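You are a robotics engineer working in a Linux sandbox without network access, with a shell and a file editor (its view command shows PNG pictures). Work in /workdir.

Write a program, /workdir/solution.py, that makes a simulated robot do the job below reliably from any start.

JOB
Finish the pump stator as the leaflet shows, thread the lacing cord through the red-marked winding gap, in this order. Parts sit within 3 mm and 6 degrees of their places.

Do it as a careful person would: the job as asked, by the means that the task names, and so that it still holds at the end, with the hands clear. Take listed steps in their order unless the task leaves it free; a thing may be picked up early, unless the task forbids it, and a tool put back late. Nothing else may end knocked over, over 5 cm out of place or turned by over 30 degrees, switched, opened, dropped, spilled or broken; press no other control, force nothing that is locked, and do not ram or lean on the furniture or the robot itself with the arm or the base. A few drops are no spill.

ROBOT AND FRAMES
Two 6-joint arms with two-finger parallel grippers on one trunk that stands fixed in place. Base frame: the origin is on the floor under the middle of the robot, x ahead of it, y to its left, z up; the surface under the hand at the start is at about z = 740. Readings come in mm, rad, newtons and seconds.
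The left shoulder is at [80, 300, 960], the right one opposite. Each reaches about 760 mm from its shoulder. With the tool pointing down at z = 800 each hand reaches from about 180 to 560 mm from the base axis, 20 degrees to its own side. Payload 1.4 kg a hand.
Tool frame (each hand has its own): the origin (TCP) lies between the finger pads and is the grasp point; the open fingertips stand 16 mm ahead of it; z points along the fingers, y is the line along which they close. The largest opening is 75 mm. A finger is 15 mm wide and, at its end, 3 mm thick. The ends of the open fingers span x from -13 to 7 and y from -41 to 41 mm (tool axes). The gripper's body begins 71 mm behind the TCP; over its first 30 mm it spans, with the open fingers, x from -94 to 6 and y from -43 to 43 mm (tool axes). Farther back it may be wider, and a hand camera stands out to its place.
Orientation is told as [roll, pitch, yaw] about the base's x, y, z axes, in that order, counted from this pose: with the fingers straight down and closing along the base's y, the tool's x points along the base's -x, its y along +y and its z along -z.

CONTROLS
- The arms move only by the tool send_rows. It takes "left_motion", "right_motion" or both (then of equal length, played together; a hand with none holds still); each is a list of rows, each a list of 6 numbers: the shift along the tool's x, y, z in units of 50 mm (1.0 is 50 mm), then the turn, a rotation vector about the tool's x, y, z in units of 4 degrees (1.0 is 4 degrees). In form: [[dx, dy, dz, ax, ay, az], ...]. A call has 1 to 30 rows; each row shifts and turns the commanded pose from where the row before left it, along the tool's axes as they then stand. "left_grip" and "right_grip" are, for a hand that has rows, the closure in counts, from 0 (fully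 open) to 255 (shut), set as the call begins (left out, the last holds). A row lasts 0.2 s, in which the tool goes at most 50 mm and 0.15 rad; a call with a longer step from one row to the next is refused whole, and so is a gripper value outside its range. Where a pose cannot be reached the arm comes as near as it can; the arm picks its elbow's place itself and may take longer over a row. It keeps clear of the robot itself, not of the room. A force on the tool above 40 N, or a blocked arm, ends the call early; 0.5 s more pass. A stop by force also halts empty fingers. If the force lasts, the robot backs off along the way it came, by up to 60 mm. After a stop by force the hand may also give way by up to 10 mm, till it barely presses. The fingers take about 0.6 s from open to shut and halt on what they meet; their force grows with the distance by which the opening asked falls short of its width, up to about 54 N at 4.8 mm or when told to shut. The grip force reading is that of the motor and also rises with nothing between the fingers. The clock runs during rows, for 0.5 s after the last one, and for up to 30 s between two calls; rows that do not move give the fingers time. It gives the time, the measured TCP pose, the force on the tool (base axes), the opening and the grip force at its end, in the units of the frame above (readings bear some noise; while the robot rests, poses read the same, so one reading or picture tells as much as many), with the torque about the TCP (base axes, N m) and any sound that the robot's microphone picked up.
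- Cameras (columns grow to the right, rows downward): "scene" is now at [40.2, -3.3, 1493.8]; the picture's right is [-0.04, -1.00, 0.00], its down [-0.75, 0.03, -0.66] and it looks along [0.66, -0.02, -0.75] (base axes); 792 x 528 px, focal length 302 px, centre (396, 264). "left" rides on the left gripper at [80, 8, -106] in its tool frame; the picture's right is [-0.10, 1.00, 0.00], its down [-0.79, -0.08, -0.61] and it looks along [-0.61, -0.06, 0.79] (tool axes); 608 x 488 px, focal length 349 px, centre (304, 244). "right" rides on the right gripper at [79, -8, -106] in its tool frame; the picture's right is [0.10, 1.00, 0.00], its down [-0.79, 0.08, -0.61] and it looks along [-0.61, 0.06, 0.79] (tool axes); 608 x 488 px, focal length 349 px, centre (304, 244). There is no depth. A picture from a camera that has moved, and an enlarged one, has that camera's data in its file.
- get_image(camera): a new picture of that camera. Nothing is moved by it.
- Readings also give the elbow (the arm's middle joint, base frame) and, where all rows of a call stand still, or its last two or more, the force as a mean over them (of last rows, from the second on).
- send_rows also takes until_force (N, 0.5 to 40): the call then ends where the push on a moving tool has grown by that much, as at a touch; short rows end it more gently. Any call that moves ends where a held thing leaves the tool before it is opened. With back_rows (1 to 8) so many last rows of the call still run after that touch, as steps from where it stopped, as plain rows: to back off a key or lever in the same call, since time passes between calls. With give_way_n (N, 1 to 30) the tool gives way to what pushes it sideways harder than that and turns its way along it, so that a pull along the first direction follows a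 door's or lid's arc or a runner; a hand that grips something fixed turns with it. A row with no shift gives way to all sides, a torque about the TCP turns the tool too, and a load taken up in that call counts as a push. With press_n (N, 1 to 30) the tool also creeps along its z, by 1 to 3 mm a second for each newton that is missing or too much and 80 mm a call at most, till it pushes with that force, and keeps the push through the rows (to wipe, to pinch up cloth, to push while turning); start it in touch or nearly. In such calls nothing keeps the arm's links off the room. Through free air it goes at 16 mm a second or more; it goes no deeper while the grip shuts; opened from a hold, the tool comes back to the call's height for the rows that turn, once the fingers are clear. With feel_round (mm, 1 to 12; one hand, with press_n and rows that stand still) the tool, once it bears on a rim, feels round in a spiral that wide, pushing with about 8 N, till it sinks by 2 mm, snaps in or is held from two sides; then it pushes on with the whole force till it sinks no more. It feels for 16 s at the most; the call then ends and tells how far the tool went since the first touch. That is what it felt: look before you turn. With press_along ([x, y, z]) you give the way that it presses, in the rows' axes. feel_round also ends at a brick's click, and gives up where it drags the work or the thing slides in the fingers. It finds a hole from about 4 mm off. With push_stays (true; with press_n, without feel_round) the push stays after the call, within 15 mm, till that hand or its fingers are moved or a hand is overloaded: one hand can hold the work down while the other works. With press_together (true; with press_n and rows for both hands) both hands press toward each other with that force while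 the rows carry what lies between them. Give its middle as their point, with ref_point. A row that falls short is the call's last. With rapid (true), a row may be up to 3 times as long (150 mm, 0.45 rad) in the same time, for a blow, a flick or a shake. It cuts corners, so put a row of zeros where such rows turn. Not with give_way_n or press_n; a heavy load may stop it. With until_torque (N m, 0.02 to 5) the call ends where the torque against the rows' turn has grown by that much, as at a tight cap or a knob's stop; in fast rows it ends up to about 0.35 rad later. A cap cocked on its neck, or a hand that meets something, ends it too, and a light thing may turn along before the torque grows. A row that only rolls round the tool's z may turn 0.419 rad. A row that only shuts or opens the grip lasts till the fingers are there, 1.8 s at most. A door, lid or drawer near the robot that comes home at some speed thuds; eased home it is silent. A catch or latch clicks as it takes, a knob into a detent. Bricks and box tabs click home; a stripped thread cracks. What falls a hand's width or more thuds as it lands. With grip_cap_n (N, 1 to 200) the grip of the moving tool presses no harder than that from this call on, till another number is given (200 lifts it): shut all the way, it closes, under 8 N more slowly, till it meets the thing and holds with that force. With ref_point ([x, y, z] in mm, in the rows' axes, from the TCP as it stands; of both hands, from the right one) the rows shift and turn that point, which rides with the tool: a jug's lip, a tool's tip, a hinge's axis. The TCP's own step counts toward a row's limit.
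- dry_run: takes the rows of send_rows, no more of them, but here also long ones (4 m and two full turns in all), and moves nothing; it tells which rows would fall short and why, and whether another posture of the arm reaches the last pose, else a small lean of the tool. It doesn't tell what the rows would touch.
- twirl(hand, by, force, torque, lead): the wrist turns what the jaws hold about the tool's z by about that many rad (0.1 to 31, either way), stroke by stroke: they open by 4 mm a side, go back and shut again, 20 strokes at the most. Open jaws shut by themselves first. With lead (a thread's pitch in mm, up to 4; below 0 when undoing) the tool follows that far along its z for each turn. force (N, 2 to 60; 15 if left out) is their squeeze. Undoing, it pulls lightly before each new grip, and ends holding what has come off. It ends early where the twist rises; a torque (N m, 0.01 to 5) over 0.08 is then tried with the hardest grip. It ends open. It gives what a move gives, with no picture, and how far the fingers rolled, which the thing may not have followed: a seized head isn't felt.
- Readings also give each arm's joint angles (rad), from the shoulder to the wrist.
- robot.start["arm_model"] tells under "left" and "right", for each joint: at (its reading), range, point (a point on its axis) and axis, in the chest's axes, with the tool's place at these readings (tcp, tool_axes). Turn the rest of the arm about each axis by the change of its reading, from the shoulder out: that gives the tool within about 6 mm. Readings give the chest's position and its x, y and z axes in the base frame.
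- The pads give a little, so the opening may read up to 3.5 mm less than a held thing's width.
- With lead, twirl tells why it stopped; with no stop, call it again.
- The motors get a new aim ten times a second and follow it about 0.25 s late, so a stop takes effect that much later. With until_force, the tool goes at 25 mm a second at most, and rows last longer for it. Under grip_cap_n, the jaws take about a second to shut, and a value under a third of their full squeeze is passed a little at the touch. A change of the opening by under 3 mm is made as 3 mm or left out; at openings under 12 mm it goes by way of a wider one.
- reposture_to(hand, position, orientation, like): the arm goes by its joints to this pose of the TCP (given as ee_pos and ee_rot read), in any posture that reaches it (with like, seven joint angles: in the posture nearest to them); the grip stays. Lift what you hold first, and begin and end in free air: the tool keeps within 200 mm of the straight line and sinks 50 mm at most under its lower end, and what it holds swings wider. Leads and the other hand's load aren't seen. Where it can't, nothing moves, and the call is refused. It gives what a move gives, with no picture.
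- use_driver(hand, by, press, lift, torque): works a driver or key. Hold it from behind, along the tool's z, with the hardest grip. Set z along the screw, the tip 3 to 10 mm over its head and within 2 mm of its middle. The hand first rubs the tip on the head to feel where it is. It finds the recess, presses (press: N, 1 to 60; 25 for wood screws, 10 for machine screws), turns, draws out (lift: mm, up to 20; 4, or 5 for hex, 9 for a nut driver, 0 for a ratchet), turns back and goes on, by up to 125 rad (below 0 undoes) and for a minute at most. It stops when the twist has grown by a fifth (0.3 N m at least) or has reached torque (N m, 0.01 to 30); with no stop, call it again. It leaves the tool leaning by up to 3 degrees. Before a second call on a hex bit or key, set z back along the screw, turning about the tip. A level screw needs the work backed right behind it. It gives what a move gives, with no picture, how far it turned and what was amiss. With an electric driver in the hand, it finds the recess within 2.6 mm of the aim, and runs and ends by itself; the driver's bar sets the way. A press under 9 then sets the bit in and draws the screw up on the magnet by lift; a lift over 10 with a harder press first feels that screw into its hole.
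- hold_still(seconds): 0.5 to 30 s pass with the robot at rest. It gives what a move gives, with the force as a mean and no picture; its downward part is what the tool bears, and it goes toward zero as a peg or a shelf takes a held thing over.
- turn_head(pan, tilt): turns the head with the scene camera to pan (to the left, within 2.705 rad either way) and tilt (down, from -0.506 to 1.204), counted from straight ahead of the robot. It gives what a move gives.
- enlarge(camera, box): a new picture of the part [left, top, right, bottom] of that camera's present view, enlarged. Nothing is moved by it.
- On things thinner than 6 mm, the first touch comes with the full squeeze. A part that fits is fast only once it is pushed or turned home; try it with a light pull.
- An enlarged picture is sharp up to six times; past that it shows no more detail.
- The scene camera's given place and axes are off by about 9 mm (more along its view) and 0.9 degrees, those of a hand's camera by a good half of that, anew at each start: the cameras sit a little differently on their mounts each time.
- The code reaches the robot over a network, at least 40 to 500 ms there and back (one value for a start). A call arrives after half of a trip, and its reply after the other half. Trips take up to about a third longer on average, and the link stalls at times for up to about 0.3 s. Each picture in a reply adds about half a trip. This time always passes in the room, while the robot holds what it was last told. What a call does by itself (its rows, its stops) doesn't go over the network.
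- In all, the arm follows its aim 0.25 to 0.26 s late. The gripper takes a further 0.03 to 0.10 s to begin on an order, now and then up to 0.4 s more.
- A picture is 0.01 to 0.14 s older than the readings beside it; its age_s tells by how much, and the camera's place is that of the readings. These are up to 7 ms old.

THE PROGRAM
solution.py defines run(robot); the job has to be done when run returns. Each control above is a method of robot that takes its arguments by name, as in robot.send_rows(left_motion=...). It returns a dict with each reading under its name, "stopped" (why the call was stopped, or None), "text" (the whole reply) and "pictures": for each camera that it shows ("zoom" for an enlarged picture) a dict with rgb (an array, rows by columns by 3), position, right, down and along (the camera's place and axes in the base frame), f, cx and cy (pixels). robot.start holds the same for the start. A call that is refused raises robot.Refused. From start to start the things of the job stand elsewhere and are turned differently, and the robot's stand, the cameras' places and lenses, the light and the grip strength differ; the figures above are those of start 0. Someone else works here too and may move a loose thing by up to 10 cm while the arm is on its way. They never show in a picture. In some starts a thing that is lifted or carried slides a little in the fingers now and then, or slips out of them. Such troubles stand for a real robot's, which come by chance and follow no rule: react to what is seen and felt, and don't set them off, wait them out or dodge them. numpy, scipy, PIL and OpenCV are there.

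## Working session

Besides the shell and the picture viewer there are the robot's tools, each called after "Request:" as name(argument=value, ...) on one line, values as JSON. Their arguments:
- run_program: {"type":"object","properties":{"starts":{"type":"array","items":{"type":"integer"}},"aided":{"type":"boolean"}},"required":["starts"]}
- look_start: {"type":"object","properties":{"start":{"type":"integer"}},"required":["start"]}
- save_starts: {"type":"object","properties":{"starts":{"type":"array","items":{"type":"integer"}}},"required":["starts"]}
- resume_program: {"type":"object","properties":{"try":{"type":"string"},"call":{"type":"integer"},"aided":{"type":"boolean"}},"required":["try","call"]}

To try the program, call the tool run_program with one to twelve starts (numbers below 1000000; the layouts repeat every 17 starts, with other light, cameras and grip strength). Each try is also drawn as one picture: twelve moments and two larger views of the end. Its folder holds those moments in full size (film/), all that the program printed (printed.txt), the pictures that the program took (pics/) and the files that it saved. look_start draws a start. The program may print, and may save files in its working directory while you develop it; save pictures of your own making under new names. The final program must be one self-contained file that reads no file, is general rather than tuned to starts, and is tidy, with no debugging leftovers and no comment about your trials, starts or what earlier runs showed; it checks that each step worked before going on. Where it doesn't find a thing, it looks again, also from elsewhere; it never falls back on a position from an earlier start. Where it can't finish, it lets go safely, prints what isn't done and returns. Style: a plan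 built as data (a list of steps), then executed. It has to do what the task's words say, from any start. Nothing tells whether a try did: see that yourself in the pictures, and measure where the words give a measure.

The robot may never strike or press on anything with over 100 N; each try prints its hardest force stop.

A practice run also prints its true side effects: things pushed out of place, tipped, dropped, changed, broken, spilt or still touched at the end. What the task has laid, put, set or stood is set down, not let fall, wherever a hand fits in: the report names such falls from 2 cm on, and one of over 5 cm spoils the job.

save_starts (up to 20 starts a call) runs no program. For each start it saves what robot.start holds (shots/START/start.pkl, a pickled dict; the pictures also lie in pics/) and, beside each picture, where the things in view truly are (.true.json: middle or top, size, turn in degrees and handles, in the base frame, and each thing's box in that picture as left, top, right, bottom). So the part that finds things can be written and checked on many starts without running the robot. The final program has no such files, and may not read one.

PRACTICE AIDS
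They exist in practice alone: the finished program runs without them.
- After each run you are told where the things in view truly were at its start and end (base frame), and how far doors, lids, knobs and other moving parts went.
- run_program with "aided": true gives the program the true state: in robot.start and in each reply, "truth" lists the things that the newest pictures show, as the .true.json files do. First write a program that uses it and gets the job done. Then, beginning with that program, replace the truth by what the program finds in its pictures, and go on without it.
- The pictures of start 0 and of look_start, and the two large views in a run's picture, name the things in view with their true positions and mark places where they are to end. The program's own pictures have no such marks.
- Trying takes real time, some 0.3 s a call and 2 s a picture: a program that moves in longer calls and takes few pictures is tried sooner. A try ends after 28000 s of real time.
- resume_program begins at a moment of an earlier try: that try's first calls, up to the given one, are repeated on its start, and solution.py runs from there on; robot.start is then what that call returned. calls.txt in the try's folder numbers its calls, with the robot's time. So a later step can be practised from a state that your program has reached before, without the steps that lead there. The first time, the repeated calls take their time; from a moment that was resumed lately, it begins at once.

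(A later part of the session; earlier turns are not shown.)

```bash
cd /workdir/dev; cat body.py arm.py bench.py
```

```text
from shapes import *

# ---------------------------------------------------------------- the arm's build


class Linkage:
    """Joints: swing, shoulder, elbow, wrist pitch, wrist side, roll; all zero stands straight up."""

    LINKS = ((0, 0, 0), (20.0, 0, 0), (0, 0, 264.0), (0, 0, 252.2), (0, 0, 73.8), (0, 0, 0))
    AXES = (Z, Y, Y, Y, X, Z)
    TOOL = (43.5, 0, 166.7)
    LOW = np.array([-2.5, -1.5, 0.0, -1.29, -1.53, -2.05])
    HIGH = np.array([2.5, 2.05, 2.8, 1.77, 1.53, 2.05])
    TRUNK = 70.0

    def __init__(self, root):
        self.root = root

    def frames(self, joints):
        T, frames = self.root, []
        for link, axis, angle in zip(self.LINKS, self.AXES, joints):
            T = T @ pose(rot(axis * angle), link)
            frames.append(T)
        return frames + [T @ shift(self.TOOL)]

    def tool(self, joints):
        return self.frames(joints)[-1]

    def solve(self, T):
        """The joint angles for tool poses, and how many mm the wrist could go farther out or nearer to the trunk."""
        upper, fore, last = (link[2] for link in self.LINKS[2:5])
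        T = inv(self.root) @ T
        x, y, z = (T[..., :3, :] @ np.r_[np.negative(self.TOOL), 1]).T
        swing = np.arctan2(y, x)
        north, west, upward = (T[..., k, :3].T for k in range(3))
        forward, sideways = north * np.cos(swing) + west * np.sin(swing), west * np.cos(swing) - north * np.sin(swing)
        pitch = np.pi - np.arctan2(forward[2], -upward[2])
        side, roll = -np.arcsin(np.clip(sideways[2], -1, 1)), np.arctan2(sideways[0], sideways[1])
        ahead, up = np.hypot(x, y) - self.LINKS[1][0] - last * np.sin(pitch), z - last * np.cos(pitch)
        span = np.hypot(ahead, up)
        elbow = np.arccos(np.clip((span ** 2 - upper ** 2 - fore ** 2) / (2 * upper * fore), -1, 1))
        shoulder = np.arctan2(ahead, up) - np.arctan2(fore * np.sin(elbow), upper + fore * np.cos(elbow))
        reach = np.minimum(upper + fore - span, np.minimum(x, x - last * np.sin(pitch) * np.cos(swing)) - self.TRUNK)
        return np.stack([swing, shoulder, elbow, pitch - shoulder - elbow, side, roll], -1), reach

    def spare(self, T, offsets=0.0):
        """What is left to the nearest limit, counting a degree of a joint as 2 mm of reach."""
        joints, reach = self.solve(T)
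        below, above = joints - offsets - self.LOW, self.HIGH - joints + offsets
        return np.minimum(reach, 2 * np.degrees(np.minimum(np.delete(below, 2, -1).min(-1), above.min(-1))))


class Gripper:
    """The hand's shape in its tool frame."""

    FRONT, TIP, ROOT = 7.0, 16.0, -71.0
    BACK = ((-71, -47, -35, -19, -1, 16), (-88, -88, -64, -42, -24, -4.2))
    THICK = ((-71, -45, -40, -10.2, 16), (22, 22, 20.4, 7.9, 3.3))
    BODY = ((-44, 0, -79), (50, 43, 8))
    SHUT_TIP = level_ring((5.6, 3.3), 16) + X * 1.4
    MOTOR = ((-43.5, 0, -110), (-43.5, 0, -175), 31)

    def __init__(self, side):
        self.side = side
        self.camera = np.array([90, 8 * side, -120.0])
        self.stick = (self.camera * (0, 1, 1) - X * 15, self.camera, 6)
        self.stored = {}

    def balls(self, opening):
        """Rows of centre and radius that cover its surface."""
        opening = round(opening)
        if opening not in self.stored:
            skin = []
            for z in np.r_[np.arange(self.TIP, -14, -2.0), np.arange(-14, self.ROOT, -3.0)]:
                back, thick = np.interp(z, *self.BACK), np.interp(z, *self.THICK)
                rim = [line((self.FRONT, 0, z), (self.FRONT, thick, z), 3),
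                       line((self.FRONT, thick, z), (back, thick, z), 3 if z > -14 else 9),
                       line((back, thick, z), (back, 0, z), 4)]
                skin += [(np.vstack(rim) + Y * opening / 2) * (1, side, 1) for side in (-1, 1)]
            middle, half = np.array(self.BODY)
            corners = [middle + half * (x, y, 1) for x, y in ((1, 1), (1, -1), (-1, -1), (-1, 1), (1, 1))]
            skin += [line(a, b, 4) - Z * drop for a, b in zip(corners, corners[1:]) for drop in (0, 8, 16)]
            skin = np.vstack(skin)
            rods = [(line(a, b, radius / 2), radius) for a, b, radius in (self.MOTOR, self.stick)]
            rods.append((self.camera[None], 16))
            self.stored[opening] = np.vstack([np.c_[skin, np.zeros(len(skin))]]
                                             + [np.c_[spots, np.full(len(spots), r)] for spots, r in rods])
        return self.stored[opening]

    def distance(self, points, opening):
        x, y, z = points.T
        beside = np.abs(y) - opening / 2
        finger = np.max([x - self.FRONT, (np.interp(z, *self.BACK) - x) * 0.65, -beside,
                         (beside - np.interp(z, *self.THICK)) * 0.92, z - self.TIP, self.ROOT - z], 0)
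        return np.min([finger, box_distance(points, *self.BODY), rod_distance(points, *self.MOTOR),
                       rod_distance(points, *self.stick), np.linalg.norm(points - self.camera, axis=1) - 16], 0)


class Fingers:
    """The fingers' outline as their own camera sees it."""

    OUTER = ((7, 3.3, 16), (7, 7.86, -10.15), (7, 20.36, -40))
    INNER = ((7, 0, 16), (-4.15, 0, 16), (-24, 1.26, -1), (-42, 2.89, -19))

    def __init__(self, opening):
        rows = []
        for side in (-1, 1):
            for chain, outward in ((self.OUTER, Y * side), (self.INNER, Z - X / 2)):
                corners = (np.array(chain) + Y * opening / 2) * (1, side, 1)
                rows += [edge(a + unit(b - a), b - unit(b - a), outward, EITHER, 1.2)
                         for a, b in zip(corners, corners[1:])]
        self.rows = np.vstack(rows)

    def edges(self, eye):
        return self.rows
from body import *

# ---------------------------------------------------------------- moving an arm


class Trouble(Exception):
    """A step did not work out."""


class Unreachable(Trouble):
    """An arm can't get to where it is wanted; nothing has moved."""


class Lost(Trouble):
    """A part is not where it should be."""

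    def __init__(self, part):
        super().__init__(f"the {part.NAME} is not where it should be")
        self.part = part


class Arm:
    """An arm's readings, the joint angles it was last told, and what is known of its errors."""

    WIDEST = 75.0
    PLAY = np.radians([0.1, 0.06, 0.06, 0.12, 0.18, 0.2])

    def __init__(self, robot, name):
        self.robot, self.name = robot, name
        first, shoulder = np.add(robot.start["arm_model"][name]["point"][:2], robot.start["chest position"])
        self.on_base = Linkage(shift(first[0], first[1], shoulder[2]))
        self.linkage = Linkage(self.on_base.root)
        self.gripper = Gripper(np.sign(first[1]))
        self.offsets, self.untrimmed = np.zeros(6), None
        self.note(robot.start)
        self.told = self.read.copy()
        picture = robot.start["pictures"][name]
        self.mount = inv(self.tool) @ View(picture).told
        self.lens = picture["f"], np.array(picture["rgb"].shape[1::-1])
        self.held = self.hold = self.in_hand = self.expected = self.partner = self.stopped = None

    def note(self, reply):
        R = Rotation.from_euler("xyz", reply[self.name + "_ee_rot"]).as_matrix() @ POINTING_DOWN
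        self.read = self.on_base.solve(pose(R, reply[self.name + "_ee_pos"]))[0]
        self.opening = reply[self.name + "_opening"]
        self.force = np.array(reply.get(self.name + "_mean force", reply[self.name + "_wrist_force"]))

    @property
    def joints(self):
        return self.read + self.offsets

    @property
    def tool(self):
        return self.linkage.tool(self.joints)

    @property
    def aim(self):
        """Where the tool would be if the joints did just as they were told."""
        return self.linkage.tool(self.told + self.offsets)

    @property
    def lag(self):
        return twist_to(self.tool, self.aim)[:3]

    @property
    def camera(self):
        return self.tool @ self.mount

    def joints_for(self, T):
        return self.linkage.solve(T)[0]

    def spare(self, T):
        return self.linkage.spare(T, self.offsets)

    def limbs(self, joints):
        frames = self.linkage.frames(joints)
        elbow, wrist, hand = (frames[k][:3, 3] for k in (2, 3, 4))
        return frames[-1], [(elbow, wrist, 38), (wrist, hand, 52)]

    def balls(self, joints, opening, carrying=True):
        """The tool's pose, and rows of centre and radius that cover forearm, hand and load."""
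        T, limbs = self.limbs(joints)
        hand = self.gripper.balls(opening)
        rows = [np.c_[apply(T, hand[:, :3]), hand[:, 3]]]
        rows += [np.insert(line(a, b, 25), 3, radius, 1) for a, b, radius in limbs]
        if self.held and carrying:
            rows.append(np.insert(apply(T @ self.in_hand, self.held.spots), 3, 0, 1))
        return T, np.vstack(rows)

    def distance(self, points, joints, opening):
        T, limbs = self.limbs(joints)
        found = np.min([rod_distance(points, *limb) for limb in limbs], 0)
        local = apply(inv(T), points)
        rough = np.linalg.norm(local - (0, 0, -70), axis=1) - 140
        near = rough < 30
        rough[near] = self.gripper.distance(local[near], opening)
        return np.minimum(found, rough)

    def follow(self, path, opening=None, **options):
        """Run through these true joint angles, one row each; False if something stopped the arm."""
        if opening is not None:
            options[self.name + "_grip"] = int(np.clip(round(255 * (1 - opening / self.WIDEST)), 0, 255))
        for first in range(0, len(path), 30):
            chunk = np.array(path[first:first + 30]) - self.offsets
            poses = [self.linkage.tool(joints) for joints in [self.told, *chunk]]
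            steps = [inv(a) @ b for a, b in zip(poses, poses[1:])]
            rows = [[*(step[:3, 3] / 50), *(np.degrees(rotvec(step[:3, :3])) / 4)] for step in steps]
            reply = self.robot.send_rows(**{self.name + "_motion": rows}, **options)
            trailing = self.told - self.read
            for arm in (self, self.partner):
                arm.note(reply)
            self.stopped = reply["stopped"] or ("out of reach" if "out of reach" in reply["text"] else None)
            self.told = self.read + trailing * (not reply["stopped"]) if self.stopped else chunk[-1]
            for arm in (self, self.partner):
                if arm.held and arm.opening < arm.hold.width / 3 - 0.4:
                    raise Lost(arm.held)
            if self.stopped:
                return False
        return True

    def swing(self, start, goal, step=36.0):
        """Joint angles on the straight way between two postures, a row apart."""
        samples = [self.linkage.tool(joints) for joints in np.linspace(start, goal, 6)]
        gaps = np.array([apart(a, b) for a, b in zip(samples, samples[1:])])
        rows = 5 * max((gaps / (step, min(step / 5, 7.5))).max(), np.abs(goal - start).max() / 5 / 0.14)
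        return list(np.linspace(start, goal, int(rows) + 2)[1:])

    def straight(self, start, goal, step=12.0):
        """Joint angles on the straight way between two tool poses."""
        distance, angle = apart(start, goal)
        rows = int(max(distance / step, angle / min(step / 2, 7))) + 1
        twist = twist_to(start, goal)
        return [self.joints_for(nudged(start, twist * (k + 1) / rows)) for k in range(rows)]

    def glide(self, goal, step=12.0, pause=3, **options):
        path = self.straight(self.aim, goal, step)
        return self.follow(path + path[-1:] * pause, **options)

    def rest(self, rows=1, **options):
        return self.follow([self.told + self.offsets] * rows, **options)

    @property
    def trimmed(self):
        return self.untrimmed is not None

    def trim(self, T):
        """Correct the arm's place by T, for the neighbourhood of this posture."""
        if not self.trimmed:
            self.untrimmed = self.linkage.root
        self.linkage.root = squared(T @ self.linkage.root)

    def untrim(self):
        if self.trimmed:
            self.linkage.root, self.untrimmed = self.untrimmed, None

    def keep(self, part, hold):
        self.held, self.hold = part, hold
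        self.in_hand = self.expected = inv(hold.T)

    def let_go(self, gape):
        self.held = None
        self.rest(4, opening=self.hold.width + gape)

    def sensitivity(self, point):
        """How a pose seen at this point shifts with each joint's offset and with the camera's mount."""
        frames = self.linkage.frames(self.joints)
        columns = []
        for T, axis in zip(frames, self.linkage.AXES):
            axis = T[:3, :3] @ axis
            columns.append(np.r_[np.cross(axis, point - T[:3, 3]), axis])
        return np.hstack([np.array(columns).T, leverage(frames[-1], point)])


class Calibration:
    """A Kalman filter over the robot's place at the stator, its joint offsets and its camera mounts."""

    def __init__(self, arms):
        self.slices = {arm: slice(6 + 12 * k, 18 + 12 * k) for k, arm in enumerate(arms)}
        each = np.r_[np.radians([1.0, 1.0, 1.0, 2.5, 2.5, 2.5]), spread(6, 0.5)]
        self.P = np.diag(np.r_[12, 12, 3, np.radians([0.01, 0.01, 1.0]), each, each] ** 2)

    def move_base(self, T):
        for arm in self.slices:
            arm.linkage.root = T @ arm.linkage.root
            if arm.trimmed:
                arm.untrimmed = T @ arm.untrimmed

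    def set_mount(self, arm, mount, covariance):
        arm.mount = mount
        block = slice(self.slices[arm].start + 6, self.slices[arm].stop)
        self.P[block, block] = covariance + np.diag(spread(0.3, 0.05) ** 2)

    def model(self, arm, point):
        H = np.zeros((6, len(self.P)))
        H[:, self.slices[arm]] = arm.sensitivity(point)
        H[:, :6] = np.eye(6)
        H[:3, 3:6] = -cross_matrix(point)
        play = H[:, self.slices[arm]][:, :6] * arm.PLAY
        return H, play @ play.T + np.diag(spread(0.5, 0.1) ** 2)

    def doubt(self, arm, point):
        """The covariance of where this arm's camera would see a pose that is fixed to the bench."""
        H, noise = self.model(arm, point)
        return H @ self.P @ H.T + noise

    def learn(self, arm, seen, covariance):
        """Take in a sighting of the stator, given in the camera's frame."""
        total = np.zeros(len(self.P))
        for _ in range(3):
            found = arm.camera @ seen
            H, noise = self.model(arm, found[:3, 3])
            gain = self.P @ H.T @ np.linalg.inv(H @ self.P @ H.T + noise + 4 * covariance)
            change = gain @ (twist_to(found, HERE) + H @ total) - total
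            total += change
            self.move_base(nudged(HERE, change[:6]))
            for each, block in self.slices.items():
                each.offsets = each.offsets + change[block][:6]
                each.mount = nudged(HERE, change[block][6:]) @ each.mount
        self.P = (np.eye(len(self.P)) - gain @ H) @ self.P
        joints = np.arange(6) + self.slices[arm].start
        self.P[joints, joints] += (0.3 * arm.PLAY) ** 2
from arm import *

# ---------------------------------------------------------------- the bench: what stands where, and ways round it


class Bench:
    """Everything is told in the stator's frame."""

    WALL = 125.0
    PARKED = np.radians([35, 5, 88, 87, 0, 0])
    DETOURS = ((50, 0), (25, 50), (110, 20), (70, 110), (190, 50), (0, 70), (150, 160))

    def __init__(self, robot):
        self.robot = robot
        self.arms = [Arm(robot, "left"), Arm(robot, "right")]
        self.arms[0].partner, self.arms[1].partner = self.arms[::-1]
        self.calibration = Calibration(self.arms)
        self.stator = Stator()
        self.parts, self.racks = [], {}
        self.chance = np.random.default_rng(0)

    def parked(self, arm):
        return self.PARKED * (arm.gripper.side, 1, 1, 1, 1, 1)

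    @property
    def boxes(self):
        """The middles and half sizes of the boxes that make up the racks."""
        return [box for rack in self.racks.values() for box in rack]

    @property
    def holder(self):
        return next((arm for arm in self.arms if arm.held), None)

    def standing(self, without=()):
        away = [*without, *(arm.held for arm in self.arms)]
        return [part for part in self.parts if part not in away and not part.lost]

    def gap(self, balls, without=()):
        """From these balls to the nearest thing on the bench, as far as that is under 30 mm."""
        points, radii = balls[:, :3], balls[:, 3]
        gap = min(30, (np.minimum(points[:, 2] - BENCH, self.WALL - points[:, 0]) - radii).min())
        things = [(self.stator.distance, HERE, np.zeros(3), (97, 97, 95))] if self.stator not in without else []
        things += [(part.distance, part.T, part.middle, part.half + 2) for part in self.standing(without)]
        things += [(None, HERE, *box) for box in self.boxes]
        for measure, T, middle, half in things:
            near = (np.abs(points - apply(T, middle)) - np.abs(T[:3, :3]) @ half).max(1) < gap + radii
            if near.any():
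                local = apply(inv(T), points[near])
                gap = min(gap, ((measure(local) if measure else box_distance(local, middle, half)) - radii[near]).min())
        return gap

    def clearance(self, arm, joints, opening=None, without=(), carrying=True):
        """The least gap between this arm, in this posture, and the things on the bench."""
        opening = arm.opening if opening is None else opening
        T, balls = arm.balls(joints, opening, carrying)
        gap = self.gap(balls, without)
        if arm.held and carrying:
            gap = min(gap, arm.held.CORD - np.linalg.norm(apply(T @ arm.in_hand, Z * arm.held.LENGTH) - Stator.KNOT))
        spots = np.vstack([self.stator.spots] + [apply(part.T, part.spots) for part in self.standing(without)
                                                 if np.linalg.norm(part.centre - T[:3, 3]) < 200])
        return min(gap, arm.gripper.distance(apply(inv(T), spots), opening).min() - 1.5)

    def elbow_room(self, arm, joints, others=None, openings=None):
        """The least gap between the two arms."""
        other = arm.partner
        sides = list(zip((arm, other), (joints, other.joints if others is None else others),
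                         openings or (arm.opening, other.opening)))
        gaps = []
        for first, second in (sides, sides[::-1]):
            balls = first[0].balls(*first[1:], carrying=openings is None)[1]
            gaps.append((second[0].distance(balls[:, :3], *second[1:]) - balls[:, 3]).min())
        return min(gaps)

    def route(self, arm, goal):
        """A short clear way by the joints from where the arm is told to be to the goal, or None."""
        start = arm.told + arm.offsets
        gap = min(14, 0.7 * min(self.clearance(arm, start), self.clearance(arm, goal)) - 0.5)
        room = min(25, 0.7 * min(self.elbow_room(arm, start), self.elbow_room(arm, goal)) - 0.5)
        tools = [shift(Z * lift) @ arm.linkage.tool(end) @ shift(-Z * back) for end in (start, goal) for lift, back in self.DETOURS]
        tools = np.array(tools + [nudged(T, self.chance.normal(0, spread(35, 20))) for T in tools * 8])
        stops = np.vstack([start, goal, self.parked(arm), arm.joints_for(tools)[arm.spare(tools) > 2]])
        lengths = np.abs((stops[:, None] - stops) * (3, 3, 2, 1, 1, 0.5)).max(-1) + 0.3

        def free(joints):
            return self.clearance(arm, joints) > gap and self.elbow_room(arm, joints) > room

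        queue, done = [(lengths[0, 1], 0, [0])], set()
        for _ in range(1500):
            while queue and queue[0][2][-1] in done:
                heapq.heappop(queue)
            if not queue:
                break
            _, length, way = heapq.heappop(queue)
            if way[1:] and not free(stops[way[-1]]):
                done.add(way[-1])
            elif not way[1:] or all(map(free, self.chance.permutation(arm.swing(*stops[way[-2:]], 12)))):
                if way[-1] == 1:
                    log("route", way, _, gap, room)
                    return [joints for a, b in zip(stops[way], stops[way[1:]]) for joints in arm.swing(a, b) + [b]][:-1]
                done.add(way[-1])
                for k, step in enumerate(lengths[way[-1]]):
                    heapq.heappush(queue, (length + step + (k != 1) * 1.5 * lengths[k, 1], length + step, way + [k]))
        return None

    def park(self, arm):
        self.travel(arm, self.parked(arm))

    def withdraw(self, arm):
        """Take a hand away from whatever it is near, by the roomiest straight way."""
        if self.clearance(arm, arm.joints) > 15 and self.elbow_room(arm, arm.joints) > 25:
            return
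        back, outward = -arm.tool[:3, 2], unit(arm.tool[:3, 3] * (1, 1, 0))

        def room(way):
            tools = np.array([shift(way * distance) @ arm.tool for distance in range(5, 56, 10)])
            gaps = [min(self.clearance(arm, joints), self.elbow_room(arm, joints), 8) for joints in arm.joints_for(tools)]
            return sum(gaps) + min(arm.spare(tools).min(), 0)

        way = max((Z, back, unit(Z + back), outward, unit(Z - outward)), key=room)
        arm.glide(shift(way * 55) @ arm.tool, 6)

    def travel(self, arm, goal, opening=None, insist=True):
        """Take the arm to these joint angles, sending the other arm aside if it is in the way."""
        other = arm.partner
        if opening is None and np.abs(arm.told + arm.offsets - goal).max() < 0.01:
            return
        movable = insist and not other.held and np.abs(other.joints - self.parked(other)).max() > 0.1
        path = None if movable and self.elbow_room(arm, goal) < 70 else self.route(arm, goal)
        if path is None and movable:
            self.travel(other, self.parked(other), insist=False)
            path = self.route(arm, goal)
        if path is None:
            raise Unreachable(f"no clear way for the {arm.name} arm")
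        arm.untrim()
        if not arm.follow(path + [goal] * 4, opening):
            raise Trouble(f"the {arm.name} arm was stopped: {arm.stopped}")
```

```bash
cd /workdir/dev; cat eyes.py grips.py
```

```text
from bench import *

# ---------------------------------------------------------------- looking


class Eyes(Bench):
    AREA = np.array([(-125, 0, BENCH), (235, 560, 50)])

    def photo(self, arm, point, span):
        """A picture that covers span mm round the point, from an arm's camera or (None) the head's."""
        T, (f, size) = (arm.camera, arm.lens) if arm else (self.head, self.head_lens)
        local = apply(inv(T), point)
        half = size / 2 / np.clip(size[1] * local[2] / (span * f), 1, 6)
        middle = np.clip(size / 2 + f * local[:2] / max(local[2], 1), half, size - half)
        box = [float(value) for value in (*(middle - half), *(middle + half))]
        view = View(self.robot.enlarge(camera=arm.name if arm else "scene", box=box)["pictures"]["zoom"], T)
        view.arm = arm
        return view

    def screen(self, view, target):
        """Tell the view what may stand in front of the target."""
        view.screens = [self.solid_for(view.arm, view.T, target)]
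        return view

    def solid_for(self, watcher, camera, target, other=None):
        """What may hide the target from an arm's camera, with the other arm as it stands or in the posture given."""
        def solid(points):
            inside = np.zeros(len(points), bool)
            if target is not self.stator:
                near = (np.abs(points) < 96).all(1)
                inside[near] = self.stator.solid(points[near]) | (self.stator.lead_distance(points[near]) < 0.7)
            boxes = [(part.T, part.middle, part.half + 1.5) for part in self.parts if part is not target and not part.lost]
            for T, middle, half in boxes + [(HERE, *box) for box in self.boxes]:
                if np.linalg.norm(apply(T, middle) - points[0]) < 200:
                    inside |= (np.abs(apply(inv(T), points) - middle) < half).all(1)
            for arm in self.arms:
                if arm is watcher:
                    local = apply(arm.mount @ inv(camera), points)
                    near = (np.abs(local - (-40, 0, -35)) < (55, 65, 56)).all(1)
                    inside[near] |= arm.gripper.distance(local[near], arm.opening) < 0.8
                else:
                    inside |= arm.distance(points, arm.joints if other is None else other, arm.opening) < 2.5
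            return inside
        return solid

    def sight_stator(self, view, tries=1):
        """Set a hand camera's picture right by the stator in it, and learn from that. Gives the fit's covariance."""
        arm = view.arm
        doubt = np.diag(spread(1.5, 0.3) ** 2)
        if not arm.trimmed:
            doubt = 3 * doubt + 2 * self.calibration.doubt(arm, np.zeros(3))
        fit = locate(self.stator, [self.screen(view, self.stator)], HERE, doubt, tries)
        log("stator", arm.name, fit.share, fit.count, twist_to(HERE, fit.T), view=view, items=[(self.stator, fit.T)])
        if fit.count < 20 or fit.share < np.interp(fit.count, (20, 60, 120), (0.8, 0.5, 0.4)):
            return None
        seen = inv(view.T) @ fit.T
        if not arm.trimmed and fit.count > 60:
            self.calibration.learn(arm, seen, fit.covariance)
        arm.trim(inv(arm.camera @ seen))
        view.T = arm.camera
        return fit.covariance

    def vantages(self, arm, point, elevations, distances, count=8000):
        """Camera poses and their joint angles, drawn at random, that show the point clear of the arm's own fingers."""
        def draw(*spans):
            return self.chance.uniform(*np.transpose(spans), (count, len(spans)))

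        looks = Rotation.from_euler("ZYZ", draw((-180, 180), np.add(elevations, 90), (-180, 180)), degrees=True)
        cameras = np.tile(HERE, (count, 1, 1))
        cameras[:, :3, :3] = (looks * Rotation.from_euler("XY", draw((-22, -17), (-22, 22)), degrees=True)).as_matrix()
        cameras[:, :3, 3] = point - looks.apply(Z) * draw(distances)
        cameras = cameras[arm.spare(cameras @ inv(arm.mount)) > 12]
        return cameras, arm.joints_for(cameras @ inv(arm.mount))

    def shown(self, arm, camera, points, target, other=None):
        """The share of the points that this arm's camera would see from there."""
        local = apply(inv(camera), points)
        framed = (np.abs(local[:, :2]) < local[:, 2:] * arm.lens[1] / arm.lens[0] / 2.2).all(1)
        return (framed & ~hidden(points, camera[:3, 3], self.solid_for(arm, camera, target, other))).mean()

    @staticmethod
    def nearness(arm):
        return lambda sights, postures: np.abs(postures - arm.joints).max(1)

    def vantage(self, arm, points, target, cost, elevations, distances, others=(), stay=False):
        """A cheap posture that shows the points and keeps clear of the other arm in these postures."""
        cameras, postures = self.vantages(arm, points.mean(0), elevations, distances)
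        if stay and np.linalg.norm(points.mean(0) - arm.camera[:3, 3]) < distances[1] + 30:
            cameras, postures = np.r_[[arm.camera], cameras], np.r_[[arm.told + arm.offsets], postures]
        options = []
        for k in np.argsort(cost(unit(points.mean(0) - cameras[:, :3, 3]), postures))[:1500]:
            if all(self.elbow_room(arm, postures[k], other) > 35 for other in others) and self.clearance(arm, postures[k], 25) > 18:
                options.append((self.shown(arm, cameras[k], points, target, *others[:1]) - len(options) / 200, k))
                if options[-1][0] > 0.85 or len(options) > 40:
                    break
        if not options:
            log("no vantage", arm.name)
            raise Unreachable(f"the {arm.name} camera has no place to look from")
        log("vantage", arm.name, max(options)[0], len(options), cameras[max(options)[1]][:3, 3] - points.mean(0))
        return postures[max(options)[1]]

    def find_mount(self, arm):
        """Find where the camera sits on its hand from the open fingers in its picture."""
        R = arm.mount[:3, :3]
        doubt = np.diag(spread(1, 0.5) ** 2)
        doubt[:3, :3] = R @ np.diag([5.0, 5.0, 9.0]) ** 2 @ R.T
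        view = self.photo(arm, apply(arm.tool, (0, 0, -5)), 125)
        view.T = arm.mount
        fit = locate(Fingers(arm.opening), [view], HERE, doubt, 24, 5)
        log("mount", arm.name, fit.share, twist_to(HERE, fit.T), view=view, items=[(Fingers(arm.opening), fit.T)])
        if fit.share > 0.75:
            self.calibration.set_mount(arm, inv(fit.T) @ arm.mount, fit.covariance)
        return fit.share > 0.75

    def find_stator(self):
        """Find the copper ring in the head's picture, then the whole stator in an enlarged one."""
        picture = self.robot.get_image(camera="scene")["pictures"]["scene"]
        view = View(picture)
        self.head, self.head_lens = view.told, (view.f, view.size)
        grid = np.stack(np.meshgrid(np.arange(300, 800, 4.0), np.arange(-450, 450, 4.0), 740 - BENCH + 25), -1)[:, :, 0]
        radius = 4 * np.hypot(*np.meshgrid(np.arange(-25, 26), np.arange(-25, 26)))
        ring, beside = np.abs(radius - 60) < 9, (radius < 35) | (np.abs(radius - 89) < 9)
        copper = sample(view.shades, view.project(grid)[0]) @ np.float32(COPPER)
        score = cv2.filter2D(copper, -1, ring / ring.sum() - beside / beside.sum())
        peaks = np.argwhere(score == cv2.dilate(score, np.ones((25, 25), np.uint8)))
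        for peak in sorted(map(tuple, peaks), key=lambda peak: -score[peak])[:2]:
            view = self.photo(None, grid[peak], 240)
            for yaw in (0, 0, 7, -7, 15, -15):
                guess = shift(grid[peak] - Z * 25) @ turn(Z, yaw)
                fit = locate(self.stator, [view], guess, np.r_[9, 9, 9, np.radians([1, 1, 2])], 20)
                log("scene", fit.share, fit.count, fit.T[:3, 3], view=view, items=[(self.stator, fit.T)])
                if fit.share > 0.55:
                    self.head = inv(fit.T) @ view.told
                    middle = view.at_height(view.project(fit.T[:3, 3])[0], 740 - BENCH)
                    self.calibration.move_base(inv(shift(middle) @ turn(Z, np.degrees(rotvec(fit.T[:3, :3])[2]) / 2)))
                    return True
        return False

    def calibrate(self, arm, sightings=4):
        """Look at the stator from several unlike postures to learn the arm's errors."""
        options = [joints for joints in self.vantages(arm, Z * 15, (38, 65), (210, 300))[1]
                   if arm.linkage.tool(joints)[2, 3] > 135][:60]
        visited, good = [], 0
        for _ in range(sightings + 4):
            usable = [joints for joints in options if self.clearance(arm, joints) > 25]
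            if visited:
                joints = max(usable, key=lambda joints: min(np.linalg.norm(joints - old) for old in visited))
            else:
                joints = min(usable, key=lambda joints: np.abs(joints[4:]).sum())
            visited.append(joints)
            self.travel(arm, joints, 0)
            good += self.sight_stator(self.photo(arm, Z * 15, 190 if good else 260), 30 if good < 3 else 10) is not None
            if good == sightings:
                return
        raise Trouble(f"the {arm.name} camera could not find the stator")

    def search(self, kind, view, poses, floor, keep):
        """Rated fits of this kind of part, posed like one of these but anywhere on the bench; nothing shows under floor."""
        shape, slopes, guesses = kind(HERE), slopes_of(view, kind.CUE), []
        view.screens = [lambda points: points[:, 2] < floor]
        for T, column in itertools.product(poses, np.linspace(0.1, 0.9, 5)):
            centre = apply(T, shape.middle)
            middle = view.at_height(view.size * (column, 0.5), centre[2])
            here = shift(middle - centre) @ T
            edges = moved(here, shape.edges(apply(inv(here), view.T[:3, 3])))
            edges = edges[(edges[:, 2] > floor - 0.5) & (edges[:, 9:] == kind.CUE).all(1)]
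            guesses += [(score, middle + way, shift(way) @ here) for score, way in scan(view, slopes, edges, middle, 4)
                        if score > 0.2 and (np.abs(middle + way - self.AREA[0]) < self.AREA[1]).all()]
        centres = np.reshape([centre for _, centre, _ in guesses], (-1, 3))
        behind = hidden(centres, view.T[:3, 3], lambda points: (np.hypot(points[:, 0], points[:, 1]) < 80) & (points[:, 2] < 35))
        rated = []
        for score, centre, T in sorted(itertools.compress(guesses, ~behind), key=lambda guess: -guess[0]):
            if len(rated) < keep and sum(np.linalg.norm(apply(fit.T, shape.middle) - centre) < 15 for _, fit in rated) < 4:
                fit = refine(shape, [view], T, np.r_[6, 6, 1.2, np.radians([1.5, 1.5, 5])], (5, 4, 3, 2))
                rated.append((score * fit.share, fit))
        return sorted(rated, key=lambda sighting: -sighting[0])

    def overviews(self, *rounds):
        """Pictures of places on the bench; each round of places is shown by the head's camera and then by the hands'."""
        for places in rounds:
            points = [np.r_[place, BENCH + 15] for place in places]
            for arm in self.arms:
                if not arm.held:
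                    self.park(arm)
            yield from (self.photo(None, point, 240) for point in points)
            for point in points:
                arm = min(self.arms, key=lambda arm: np.linalg.norm(arm.linkage.root[:3, 3] - point))
                with contextlib.suppress(Unreachable):
                    self.travel(arm, self.vantage(arm, point[None], None, self.nearness(arm), (55, 85), (280, 360)))
                    yield self.photo(arm, point, 240)

    def survey(self, wanted):
        """Find the parts that stand in their racks; wanted tells how many there are of each kind."""
        sightings, self.parts = {kind: [] for kind in wanted}, []
        places = [(x, y) for x in (-60, -230, 60) for y in (235, -230, -430, 430, 0)]
        for number, view in enumerate(self.overviews(places)):
            found, strictness = [], 1 if number < len(places) else 0.7
            for kind, count in wanted.items():
                sightings[kind] += self.search(kind, view, [shift(0, 0, BENCH + kind.FOOT)], BENCH + kind.RACK, 24)
                log(kind.NAME, [(round(m, 2), fit.T[:3, 3].round()) for m, fit in sorted(sightings[kind], key=lambda s: -s[0])][:8])
                count += len(found)
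                for merit, fit in sorted(sightings[kind], key=lambda sighting: -sighting[0]):
                    place = fit.T[:2, 3]
                    free = all(np.hypot(*(place - part.T[:2, 3])) > 20 for part in found)
                    if free and len(found) < count and merit > kind.SURE * strictness:
                        found.append(kind(fit.T, racked=True))
            if len(found) == sum(wanted.values()):
                break
        else:
            raise Trouble("not all parts are to be seen")
        self.parts = found
        self.racks = {family: [(np.r_[part.T[:2, 3], BENCH + part.RACK / 2], np.array([25, 28, part.RACK / 2]))
                               for part in found if isinstance(part, family)] for family in (Wedge, Separator, Sleeve)}
        first = max((middle * (1, 1, 0) for middle, _ in self.racks[Separator]), key=lambda place: place[1])
        self.racks[Separator] += [(first + middle + Z * BENCH, np.array(half)) for middle, half in Separator.RACK_END]

    def sightings(self, part):
        """Poses in which a part may be lying, each with the camera that saw it, searching outward from where it was."""
        place = part.centre[:2]
        grid = sorted(itertools.product((-240, -90, 60), range(-400, 401, 200)), key=lambda each: np.linalg.norm(each - place))
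        poses = [shift(Z * (BENCH + 6)) @ turn(Z, yaw) @ part.lying(roll) for yaw in range(0, 180, 6) for roll in part.ROLLS]
        tried = [other.centre for other in self.standing([part])]
        for view in self.overviews([place], grid[:6], grid[6:]):
            fits = self.search(type(part), view, poses, BENCH, 16)
            log("lying", part.NAME, [(round(m, 2), round(f.merit, 2), apply(f.T, part.middle).round(), f.T[:3, 2].round(2)) for m, f in fits[:4]],
                view=view, items=[(part, fit.T) for _, fit in fits[:1]])
            for rating, fit in fits:
                centre = apply(fit.T, part.middle)
                if rating > 0.2 and all(np.linalg.norm(centre - other) > 22 for other in tried):
                    tried.append(centre)
                    yield fit.T, view.T
from eyes import *

# ---------------------------------------------------------------- choosing grips


def scarce(margin, ample, weight):
    """The cost of a margin that is less than ample."""
    return weight * max(1 / margin - 1 / ample, 0)


class Hold:
    """A way to hold a part: the tool's pose in the part's frame, the width between the pads, and how much wider they come."""

    def __init__(self, T, width, cost=0.0, gape=13.0):
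        self.T, self.width, self.cost, self.gape = T, width, cost, gape

    @property
    def opening(self):
        return self.width + self.gape
< truncated lines 251-265 >
...ipper.FRONT, 0, -Gripper.TIP)


def level_pinch(kind, roll, along, tilt, dip, heading=0):
    """A hold on the sides of a lying part, the pads' lowest corner ahead of its middle and under its top by these mm."""
    height, width = np.roll(kind.HALF, roll // 90)
    tool = shift(along, 0, height - dip) @ tool_axes(heading, tilt) @ shift(-Gripper.FRONT, 0, -Gripper.TIP)
    return Hold(inv(kind.lying(roll)) @ tool, 2 * width, 10 / dip + 15 / (kind.LENGTH / 2 - abs(along)))


@functools.lru_cache(None)
def holds_for(kind):
    if kind is Wedge:
        holds = [Hold(pinch(59, 0, tilt, 5), 9, abs(tilt - 53) / 4) for tilt in (20, 35, 44, 47, 50, 53, 56, 59, 62, 65, 80)]
        holds += [Hold(pinch(31, 0, tilt, 5), 9, 2) for tilt in (70, 90, 110)]
        holds += [Hold(pinch(height, 0, 90, 1.2), 9, 8) for height in (31, 50)]
    elif kind is Separator:
        holds = [Hold(sheet_pinch(side, along, tilt), 1, abs(tilt - 45) / 8 + abs(along) / 10)
                 for side in (-1, 1) for along in (-12, -4, 4, 11) for tilt in (26, 34, 42, 50, 58, 64, 70, 74, 78)]
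    elif kind is Bodkin:
        holds = [level_pinch(kind, roll, along, tilt, dip) for roll, dips in ((0, (2.4, 3.5, 5)), (90, (3.2, 4.2)))
                 for dip in dips for tilt in (20, 26, 32, 38, 44, 50, 56) for along in (-22, -26)]
        holds += [level_pinch(kind, roll, along, tilt, dip, heading) for roll, dip in ((0, 2.4), (90, 4))
                  for along in (0, 16) for tilt in (0, 30) for heading in (0, 180)]
        holds += [Hold(hold.T, hold.width, hold.cost + 20, 6) for hold in holds[-16:]]
    else:
        holds = [Hold(pinch(41, 0, tilt, 5), 7.6, abs(tilt - 50) / 6) for tilt in range(35, 72, 5)]
        holds += [Hold(pinch(height, 0, 90, 3.5), 7.6, 8) for height in (8, 37)]
    return [Hold(S @ hold.T, hold.width, hold.cost, hold.gape) for S in kind.symmetries() for hold in holds]


class Seat:
    """Where a part belongs. Lifts are counted from its pose T along out, the way by which it comes in.

    It enters at STROKE, aimed within PLAY; ENTRY deeper it is within ASTRAY of the middle, unless it has gone past.
    It is let go between LEAST and DROP, and the hand goes back by RETREAT. FORCE tells that it bears on something.
    ways are the poses, with their costs, in which it may be brought; rests are those in which it may then be found.
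    The other hand's camera helps once it has been tried ALONE times.
    """

    ENTRY, ASTRAY, FORCE, RETREAT, LOOSE, ALONE = 8, 3.0, 3.5, 40, spread(0.8, 2), 0
    out, part, arm, watched = Z, None, None, False

    def over(self, way, lift):
        return shift(self.out * lift) @ way

    def find(self, views):
        """The pose in which these pictures show its part at rest, or None."""
        likely = sorted(self.rests, key=lambda T: -refine(self.part, views, T, self.LOOSE, (8, 4)).merit)[:8]
        fit = max((refine(self.part, views, T, self.LOOSE, (8, 5, 3, 2)) for T in likely), key=lambda fit: fit.merit)
        log("SEATED", fit.share, fit.count, twist_to(HERE, inv(self.T) @ fit.T))
        return fit.T if fit.share > 0.45 and fit.count >= 20 else None

    def remedy(self, part):
        """The way, the points and the goal of the push that sets the part right, if it needs one."""
        if self.offset(part.T)[0] > 2.8:
            return -Z, apply(part.T, level_ring(np.multiply(part.HALF, 0.7), part.LENGTH)), self.T
        return None

    def offset(self, T):
        """The lift of this pose, and how far its middle line misses the mouth's middle."""
        lift = (T[:3, 3] - self.T[:3, 3]) @ self.out
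        miss = apply(T, Z * max(self.STROKE - lift, 0)) - self.T[:3, 3]
        return lift, miss - miss @ self.out * self.out


class Slot(Seat):
    kind, STROKE, LEAST, DROP, PLAY = Wedge, Wedge.LENGTH - Stator.WEDGE_REST, 27, 36, 1.0
    ASTRAY, ALONE = 4.5, 2

    def __init__(self, angle):
        self.name, self.T = f"slot wedge at {angle:g} degrees", station(angle, Stator.SLOT, -self.STROKE)
        self.ways = [(self.T, 0)]

    def find(self, views):
        """Seen across the bore, a wedge is an even dark red in front of the striped copper; find where that ends."""
        lifts = np.arange(-6, 45, 0.5)
        face = apply(self.T, [[(-Wedge.HALF[0], y, Wedge.LENGTH + lift) for y in np.linspace(-2.6, 2.6, 13)] for lift in lifts])
        tops = []
        for view in views:
            if unit(self.T[:3, 3] + Z * self.STROKE - view.T[:3, 3]) @ self.T[:3, 0] > 0.6 and view.shows(face[:16, 6]).all():
                colour = np.log(sample(view.plain, view.project(face)[0]) + 6)
                even = (colour.mean(2).std(1) < 0.2) & ((colour[..., 0] - colour[..., 1]).mean(1) > 0.7)
                tops.append(lifts[np.argmin(even)])
        tops = [top for top in tops if top > -4]
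        log("SEATED", tops)
        return self.over(self.T, max(min(tops) - 2, 0)) if tops else None


class Pocket(Seat):
    kind, STROKE, LEAST, DROP, PLAY = Separator, Stator.RING[3] - Stator.GROOVE_FLOOR, 0, 9, 1.0

    def __init__(self, angle):
        self.name, self.T = f"phase separator at {angle:g} degrees", station(angle, Stator.GROOVE, Stator.GROOVE_FLOOR)
        self.ways = [(self.T @ turn(Y, lean), lean / 2) for lean in range(0, 25, 4)]
        self.rests = [self.T @ shift(X * foot * Stator.GROOVE_PLAY) @ turn(Y, lean)
                      for foot, lean in ((0, 0), (-1, 0), (1, 0), (-1, 5), (-1, 10), (1, -5), (1, -10))]
        self.bias = -0.45

    def remedy(self, part):
        outward, along = self.T[:3, 0], self.T[:3, 1]
        lean, aside = outward @ part.T[:3, 2], along @ (part.centre - self.T[:3, 3])
        if abs(lean) > 0.07:
            way = -outward * np.sign(lean)
            goal = shift(way * 0.75 + outward * self.bias) @ self.T
            self.bias -= 0.6 * np.sign(lean)
            return way, apply(part.T, [part.on_sheet(angle, part.LENGTH - 6) for angle in (-6, 0, 6)]), goal
        if abs(aside) > 2.3:
            rim = apply(part.T, [part.on_sheet(np.sign(along @ part.T[:3, 1] * aside) * part.SPAN, part.LENGTH - 8)])
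            return unit(np.cross(rim[0], Z)) * np.sign(aside), rim, self.T
        return None


class Lead(Seat):
    STROKE, LEAST, DROP, PLAY = Stator.LEAD_TOP - Stator.COLLAR_TOP, 3, 18, 0.7

    def __init__(self, kind):
        self.name, self.kind = f"{kind.NAME} on its lead", kind
        self.T = station(Stator.LEADS[kind.COLOUR], Stator.LEAD, Stator.COLLAR_TOP)
        self.ways = [(self.T @ turn(Z, angle), 0) for angle in range(0, 360, 15)]
        self.rests = [self.over(self.T, lift) for lift in range(0, 30, 3)]


class Gap(Seat):
    """The bodkin's place in the marked gap, with its eye at the stack's rim."""

    kind, STROKE, LEAST, DROP, PLAY = Bodkin, Bodkin.LENGTH, 6, 21, 1.5
    ASTRAY, FORCE, RETREAT, LOOSE = 3.5, 7, 17, np.r_[2.5, 2.5, 0.4, np.radians([0.5, 0.5, 4])]

    def __init__(self):
        self.name, self.out = "bodkin in the marked gap", station(Stator.GAP)[:3, 0]
        self.T = station(Stator.GAP, Stator.OUTSIDE - Bodkin.LENGTH, 6.5) @ turn(Y, 90)
        self.ways = [(self.T @ turn(Z, roll), 0) for roll in range(0, 360, 90)]
        neck = shift(self.out * Stator.SLOT)
        self.rests = [neck @ turn(Z, yaw) @ inv(neck) @ shift(-Z * drop) @ self.over(self.T, lift) @ turn(Z, roll)
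                      for lift in range(-4, 27, 3) for roll, drop in ((0, 5), (90, 4), (180, 5)) for yaw in (0, -4.5, 4.5)]

    def remedy(self, part):
        return None


# The (arm, hold) pairs in turn, the pose that the last one leads to, the lift at which it lets go,
# and the part to begin with at its pose.
Chain = collections.namedtuple("Chain", "links way lift part start", defaults=(None, None, None))


class Planner(Eyes):
    """Finds a chain of holds, from hand to hand if need be, that takes a part into its seat."""

    BACK_OFF, HOVER, APPROACH = 35.0, 11.0, 40.0
    HANDOVER = 25.0

    def __init__(self, robot):
        super().__init__(robot)
        self.stances, self.meetings, self.finger_gaps = {}, {}, {}

    def room_at(self, arm, T, opening, part):
        return self.clearance(arm, arm.joints_for(T), opening, (part,), False)

    def delivery_cost(self, arm, hold, seat, way, part):
        """The cost of leading a part to this pose with this hold, and the lift at which to let it go."""
        mouth = seat.over(way, seat.STROKE)
        gap = self.room_at(arm, seat.over(way, seat.DROP) @ hold.T, hold.width + 3, part)
        for lift in (0, self.HOVER) if gap > 0.3 else ():
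            gap = min(gap, self.room_at(arm, seat.over(mouth, lift) @ hold.T, hold.width, part))
        unseen = hidden(mouth[None, :3, 3] + seat.out * 2, (mouth @ hold.T @ arm.mount)[:3, 3], self.stator.solid).any()
        options = [(np.inf, None)]
        for lift in np.arange(seat.DROP, seat.LEAST - 0.1, -3.0):
            T = seat.over(way, lift) @ hold.T
            gap = min(gap, self.room_at(arm, T, hold.width + 3, part)) if gap > 0.3 else gap
            if gap <= 0.3 or arm.spare(T) < 4:
                break
            options.append((8 * unseen + (lift - seat.LEAST) / 2 + scarce(gap, 3.8, 16), lift))
        return min(options, key=lambda option: option[0])

    def pick_poses(self, tool):
        return np.array([tool, tool @ shift(-Z * self.BACK_OFF), shift(Z * 45) @ tool])

    def pick_cost(self, arm, T, hold, part):
        gap = self.room_at(arm, T @ hold.T, hold.width, part)
        for tool in self.pick_poses(T @ hold.T)[:2] if gap > 0 else ():
            gap = min(gap, self.room_at(arm, tool, hold.opening, part))
        return scarce(gap + 0.5, 6, 6) if gap > 0 else np.inf

    def handover_cost(self, giver, given, taken):
        gap = self.finger_gap(giver, given, giver.partner, taken)
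        return scarce(gap, 12, 50) if gap > 3 and self.meeting(giver, given, taken) is not None else np.inf

    def finger_gap(self, giver, given, taker, taken):
        """The least gap between two hands that hold the same part, or come to it or leave it."""
        key = giver.name, given, taken
        if key not in self.finger_gaps:
            gaps = []
            for first, one, second, other in ((giver, given, taker, taken), (taker, taken, giver, given)):
                for back, opening in ((0, one.width), (0, one.opening), (self.BACK_OFF / 2, one.opening)):
                    if min(gaps, default=1) > 0:
                        balls = first.gripper.balls(opening)[::2]
                        points = apply(inv(other.T) @ one.T @ shift(-Z * back), balls[:, :3])
                        gaps.append((second.gripper.distance(points, other.width) - balls[:, 3]).min())
            self.finger_gaps[key] = min(gaps)
        return self.finger_gaps[key]

    def meeting(self, giver, given, taken):
        """A pose of the giver's tool, low over the bench's free middle, at which the other hand can take over."""
        key = giver.name, given, taken
        if key not in self.meetings:
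            self.meetings[key] = self.find_meeting(giver, given, giver.partner, taken)
        return self.meetings[key]

    def find_meeting(self, giver, given, taker, taken):
        if giver.name not in self.stances:
            middle = (giver.linkage.root[:3, 3] + taker.linkage.root[:3, 3]) / 2
            tools = np.tile(HERE, (40000, 1, 1))
            tools[:, :3, :3] = Rotation.from_quat(self.chance.normal(size=(len(tools), 4))).as_matrix()
            tools[:, :3, 3] = self.chance.uniform((-230, middle[1] - 70, 10), (-130, middle[1] + 70, 150), (len(tools), 3))
            self.stances[giver.name] = tools[np.minimum(giver.spare(tools), giver.spare(tools @ shift(-Z * self.BACK_OFF))) > 20]
        tools = self.stances[giver.name]
        others = tools @ inv(given.T) @ taken.T
        spares = np.min([giver.spare(tools), taker.spare(others), taker.spare(others @ shift(-Z * self.BACK_OFF))], 0)
        merits = np.minimum(spares, 45) - tools[:, 2, 3] / 8
        for k in [k for k in np.argsort(-merits)[:25] if spares[k] > 14]:
            own, other = giver.joints_for(tools[k]), taker.joints_for(others[k])
            if (min(self.clearance(arm, joints, 25, carrying=False) for arm, joints in ((giver, own), (taker, other))) > 25
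                    and self.elbow_room(giver, own, other, (given.opening, taken.opening)) > 1):
                return tools[k]
        return None

    def chain(self, seat, parts, holder=None):
        """The cheapest chain into the seat, searched backward; costly checks wait till their turn comes."""
        holds = {arm: holds_for(seat.kind) + [arm.hold] * (arm is holder) for arm in self.arms}
        queue, order, settled = [], itertools.count(), set()

        def offer(cost, chain, check=None):
            if cost < np.inf:
                heapq.heappush(queue, (cost, next(order), chain, check))

        ways = np.array([way for way, _ in seat.ways])
        for arm in self.arms:
            for hold in holds[arm]:
                spares = np.min([arm.spare(seat.over(ways, lift) @ hold.T) for lift in (seat.DROP, seat.STROKE + self.APPROACH)], 0)
                for (way, cost), spare in zip(seat.ways, spares):
                    if spare > 4 and abs((way @ hold.T)[2, 1]) < 0.5:
                        offer(hold.cost + cost + scarce(spare, 45, 60), Chain([(arm, hold)], way), "delivery")
        while queue:
            cost, _, chain, check = heapq.heappop(queue)
            arm, hold = chain.links[0]
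            if check == "pick":
                offer(cost + self.pick_cost(arm, chain.start, hold, chain.part), chain)
            elif chain.part:
                log("chain", cost, [(arm.name, holds[arm].index(hold)) for arm, hold in chain.links], chain.lift)
                return chain
            elif (arm, hold) in settled:
                continue
            elif check == "delivery":
                extra, lift = self.delivery_cost(arm, hold, seat, chain.way, holder and holder.held)
                offer(cost + extra, chain._replace(lift=lift))
            elif check == "handover":
                offer(cost + self.handover_cost(arm, hold, chain.links[1][1]), chain)
            else:
                settled.add((arm, hold))
                if arm is holder and hold is holder.hold:
                    offer(cost, chain._replace(part=holder.held))
                for part in [] if holder else parts:
                    for T in part.twins():
                        spare = arm.spare(self.pick_poses(T @ hold.T)).min()
                        if spare > 6:
                            offer(cost + scarce(spare, 45, 60), chain._replace(part=part, start=T), "pick")
                for before in holds[arm.partner] if len(chain.links) < 4 else ():
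                    if before.T[:3, 2] @ hold.T[:3, 2] < 0.2:
                        offer(cost + self.HANDOVER + before.cost,
                              chain._replace(links=[(arm.partner, before)] + chain.links), "handover")
        return None
```

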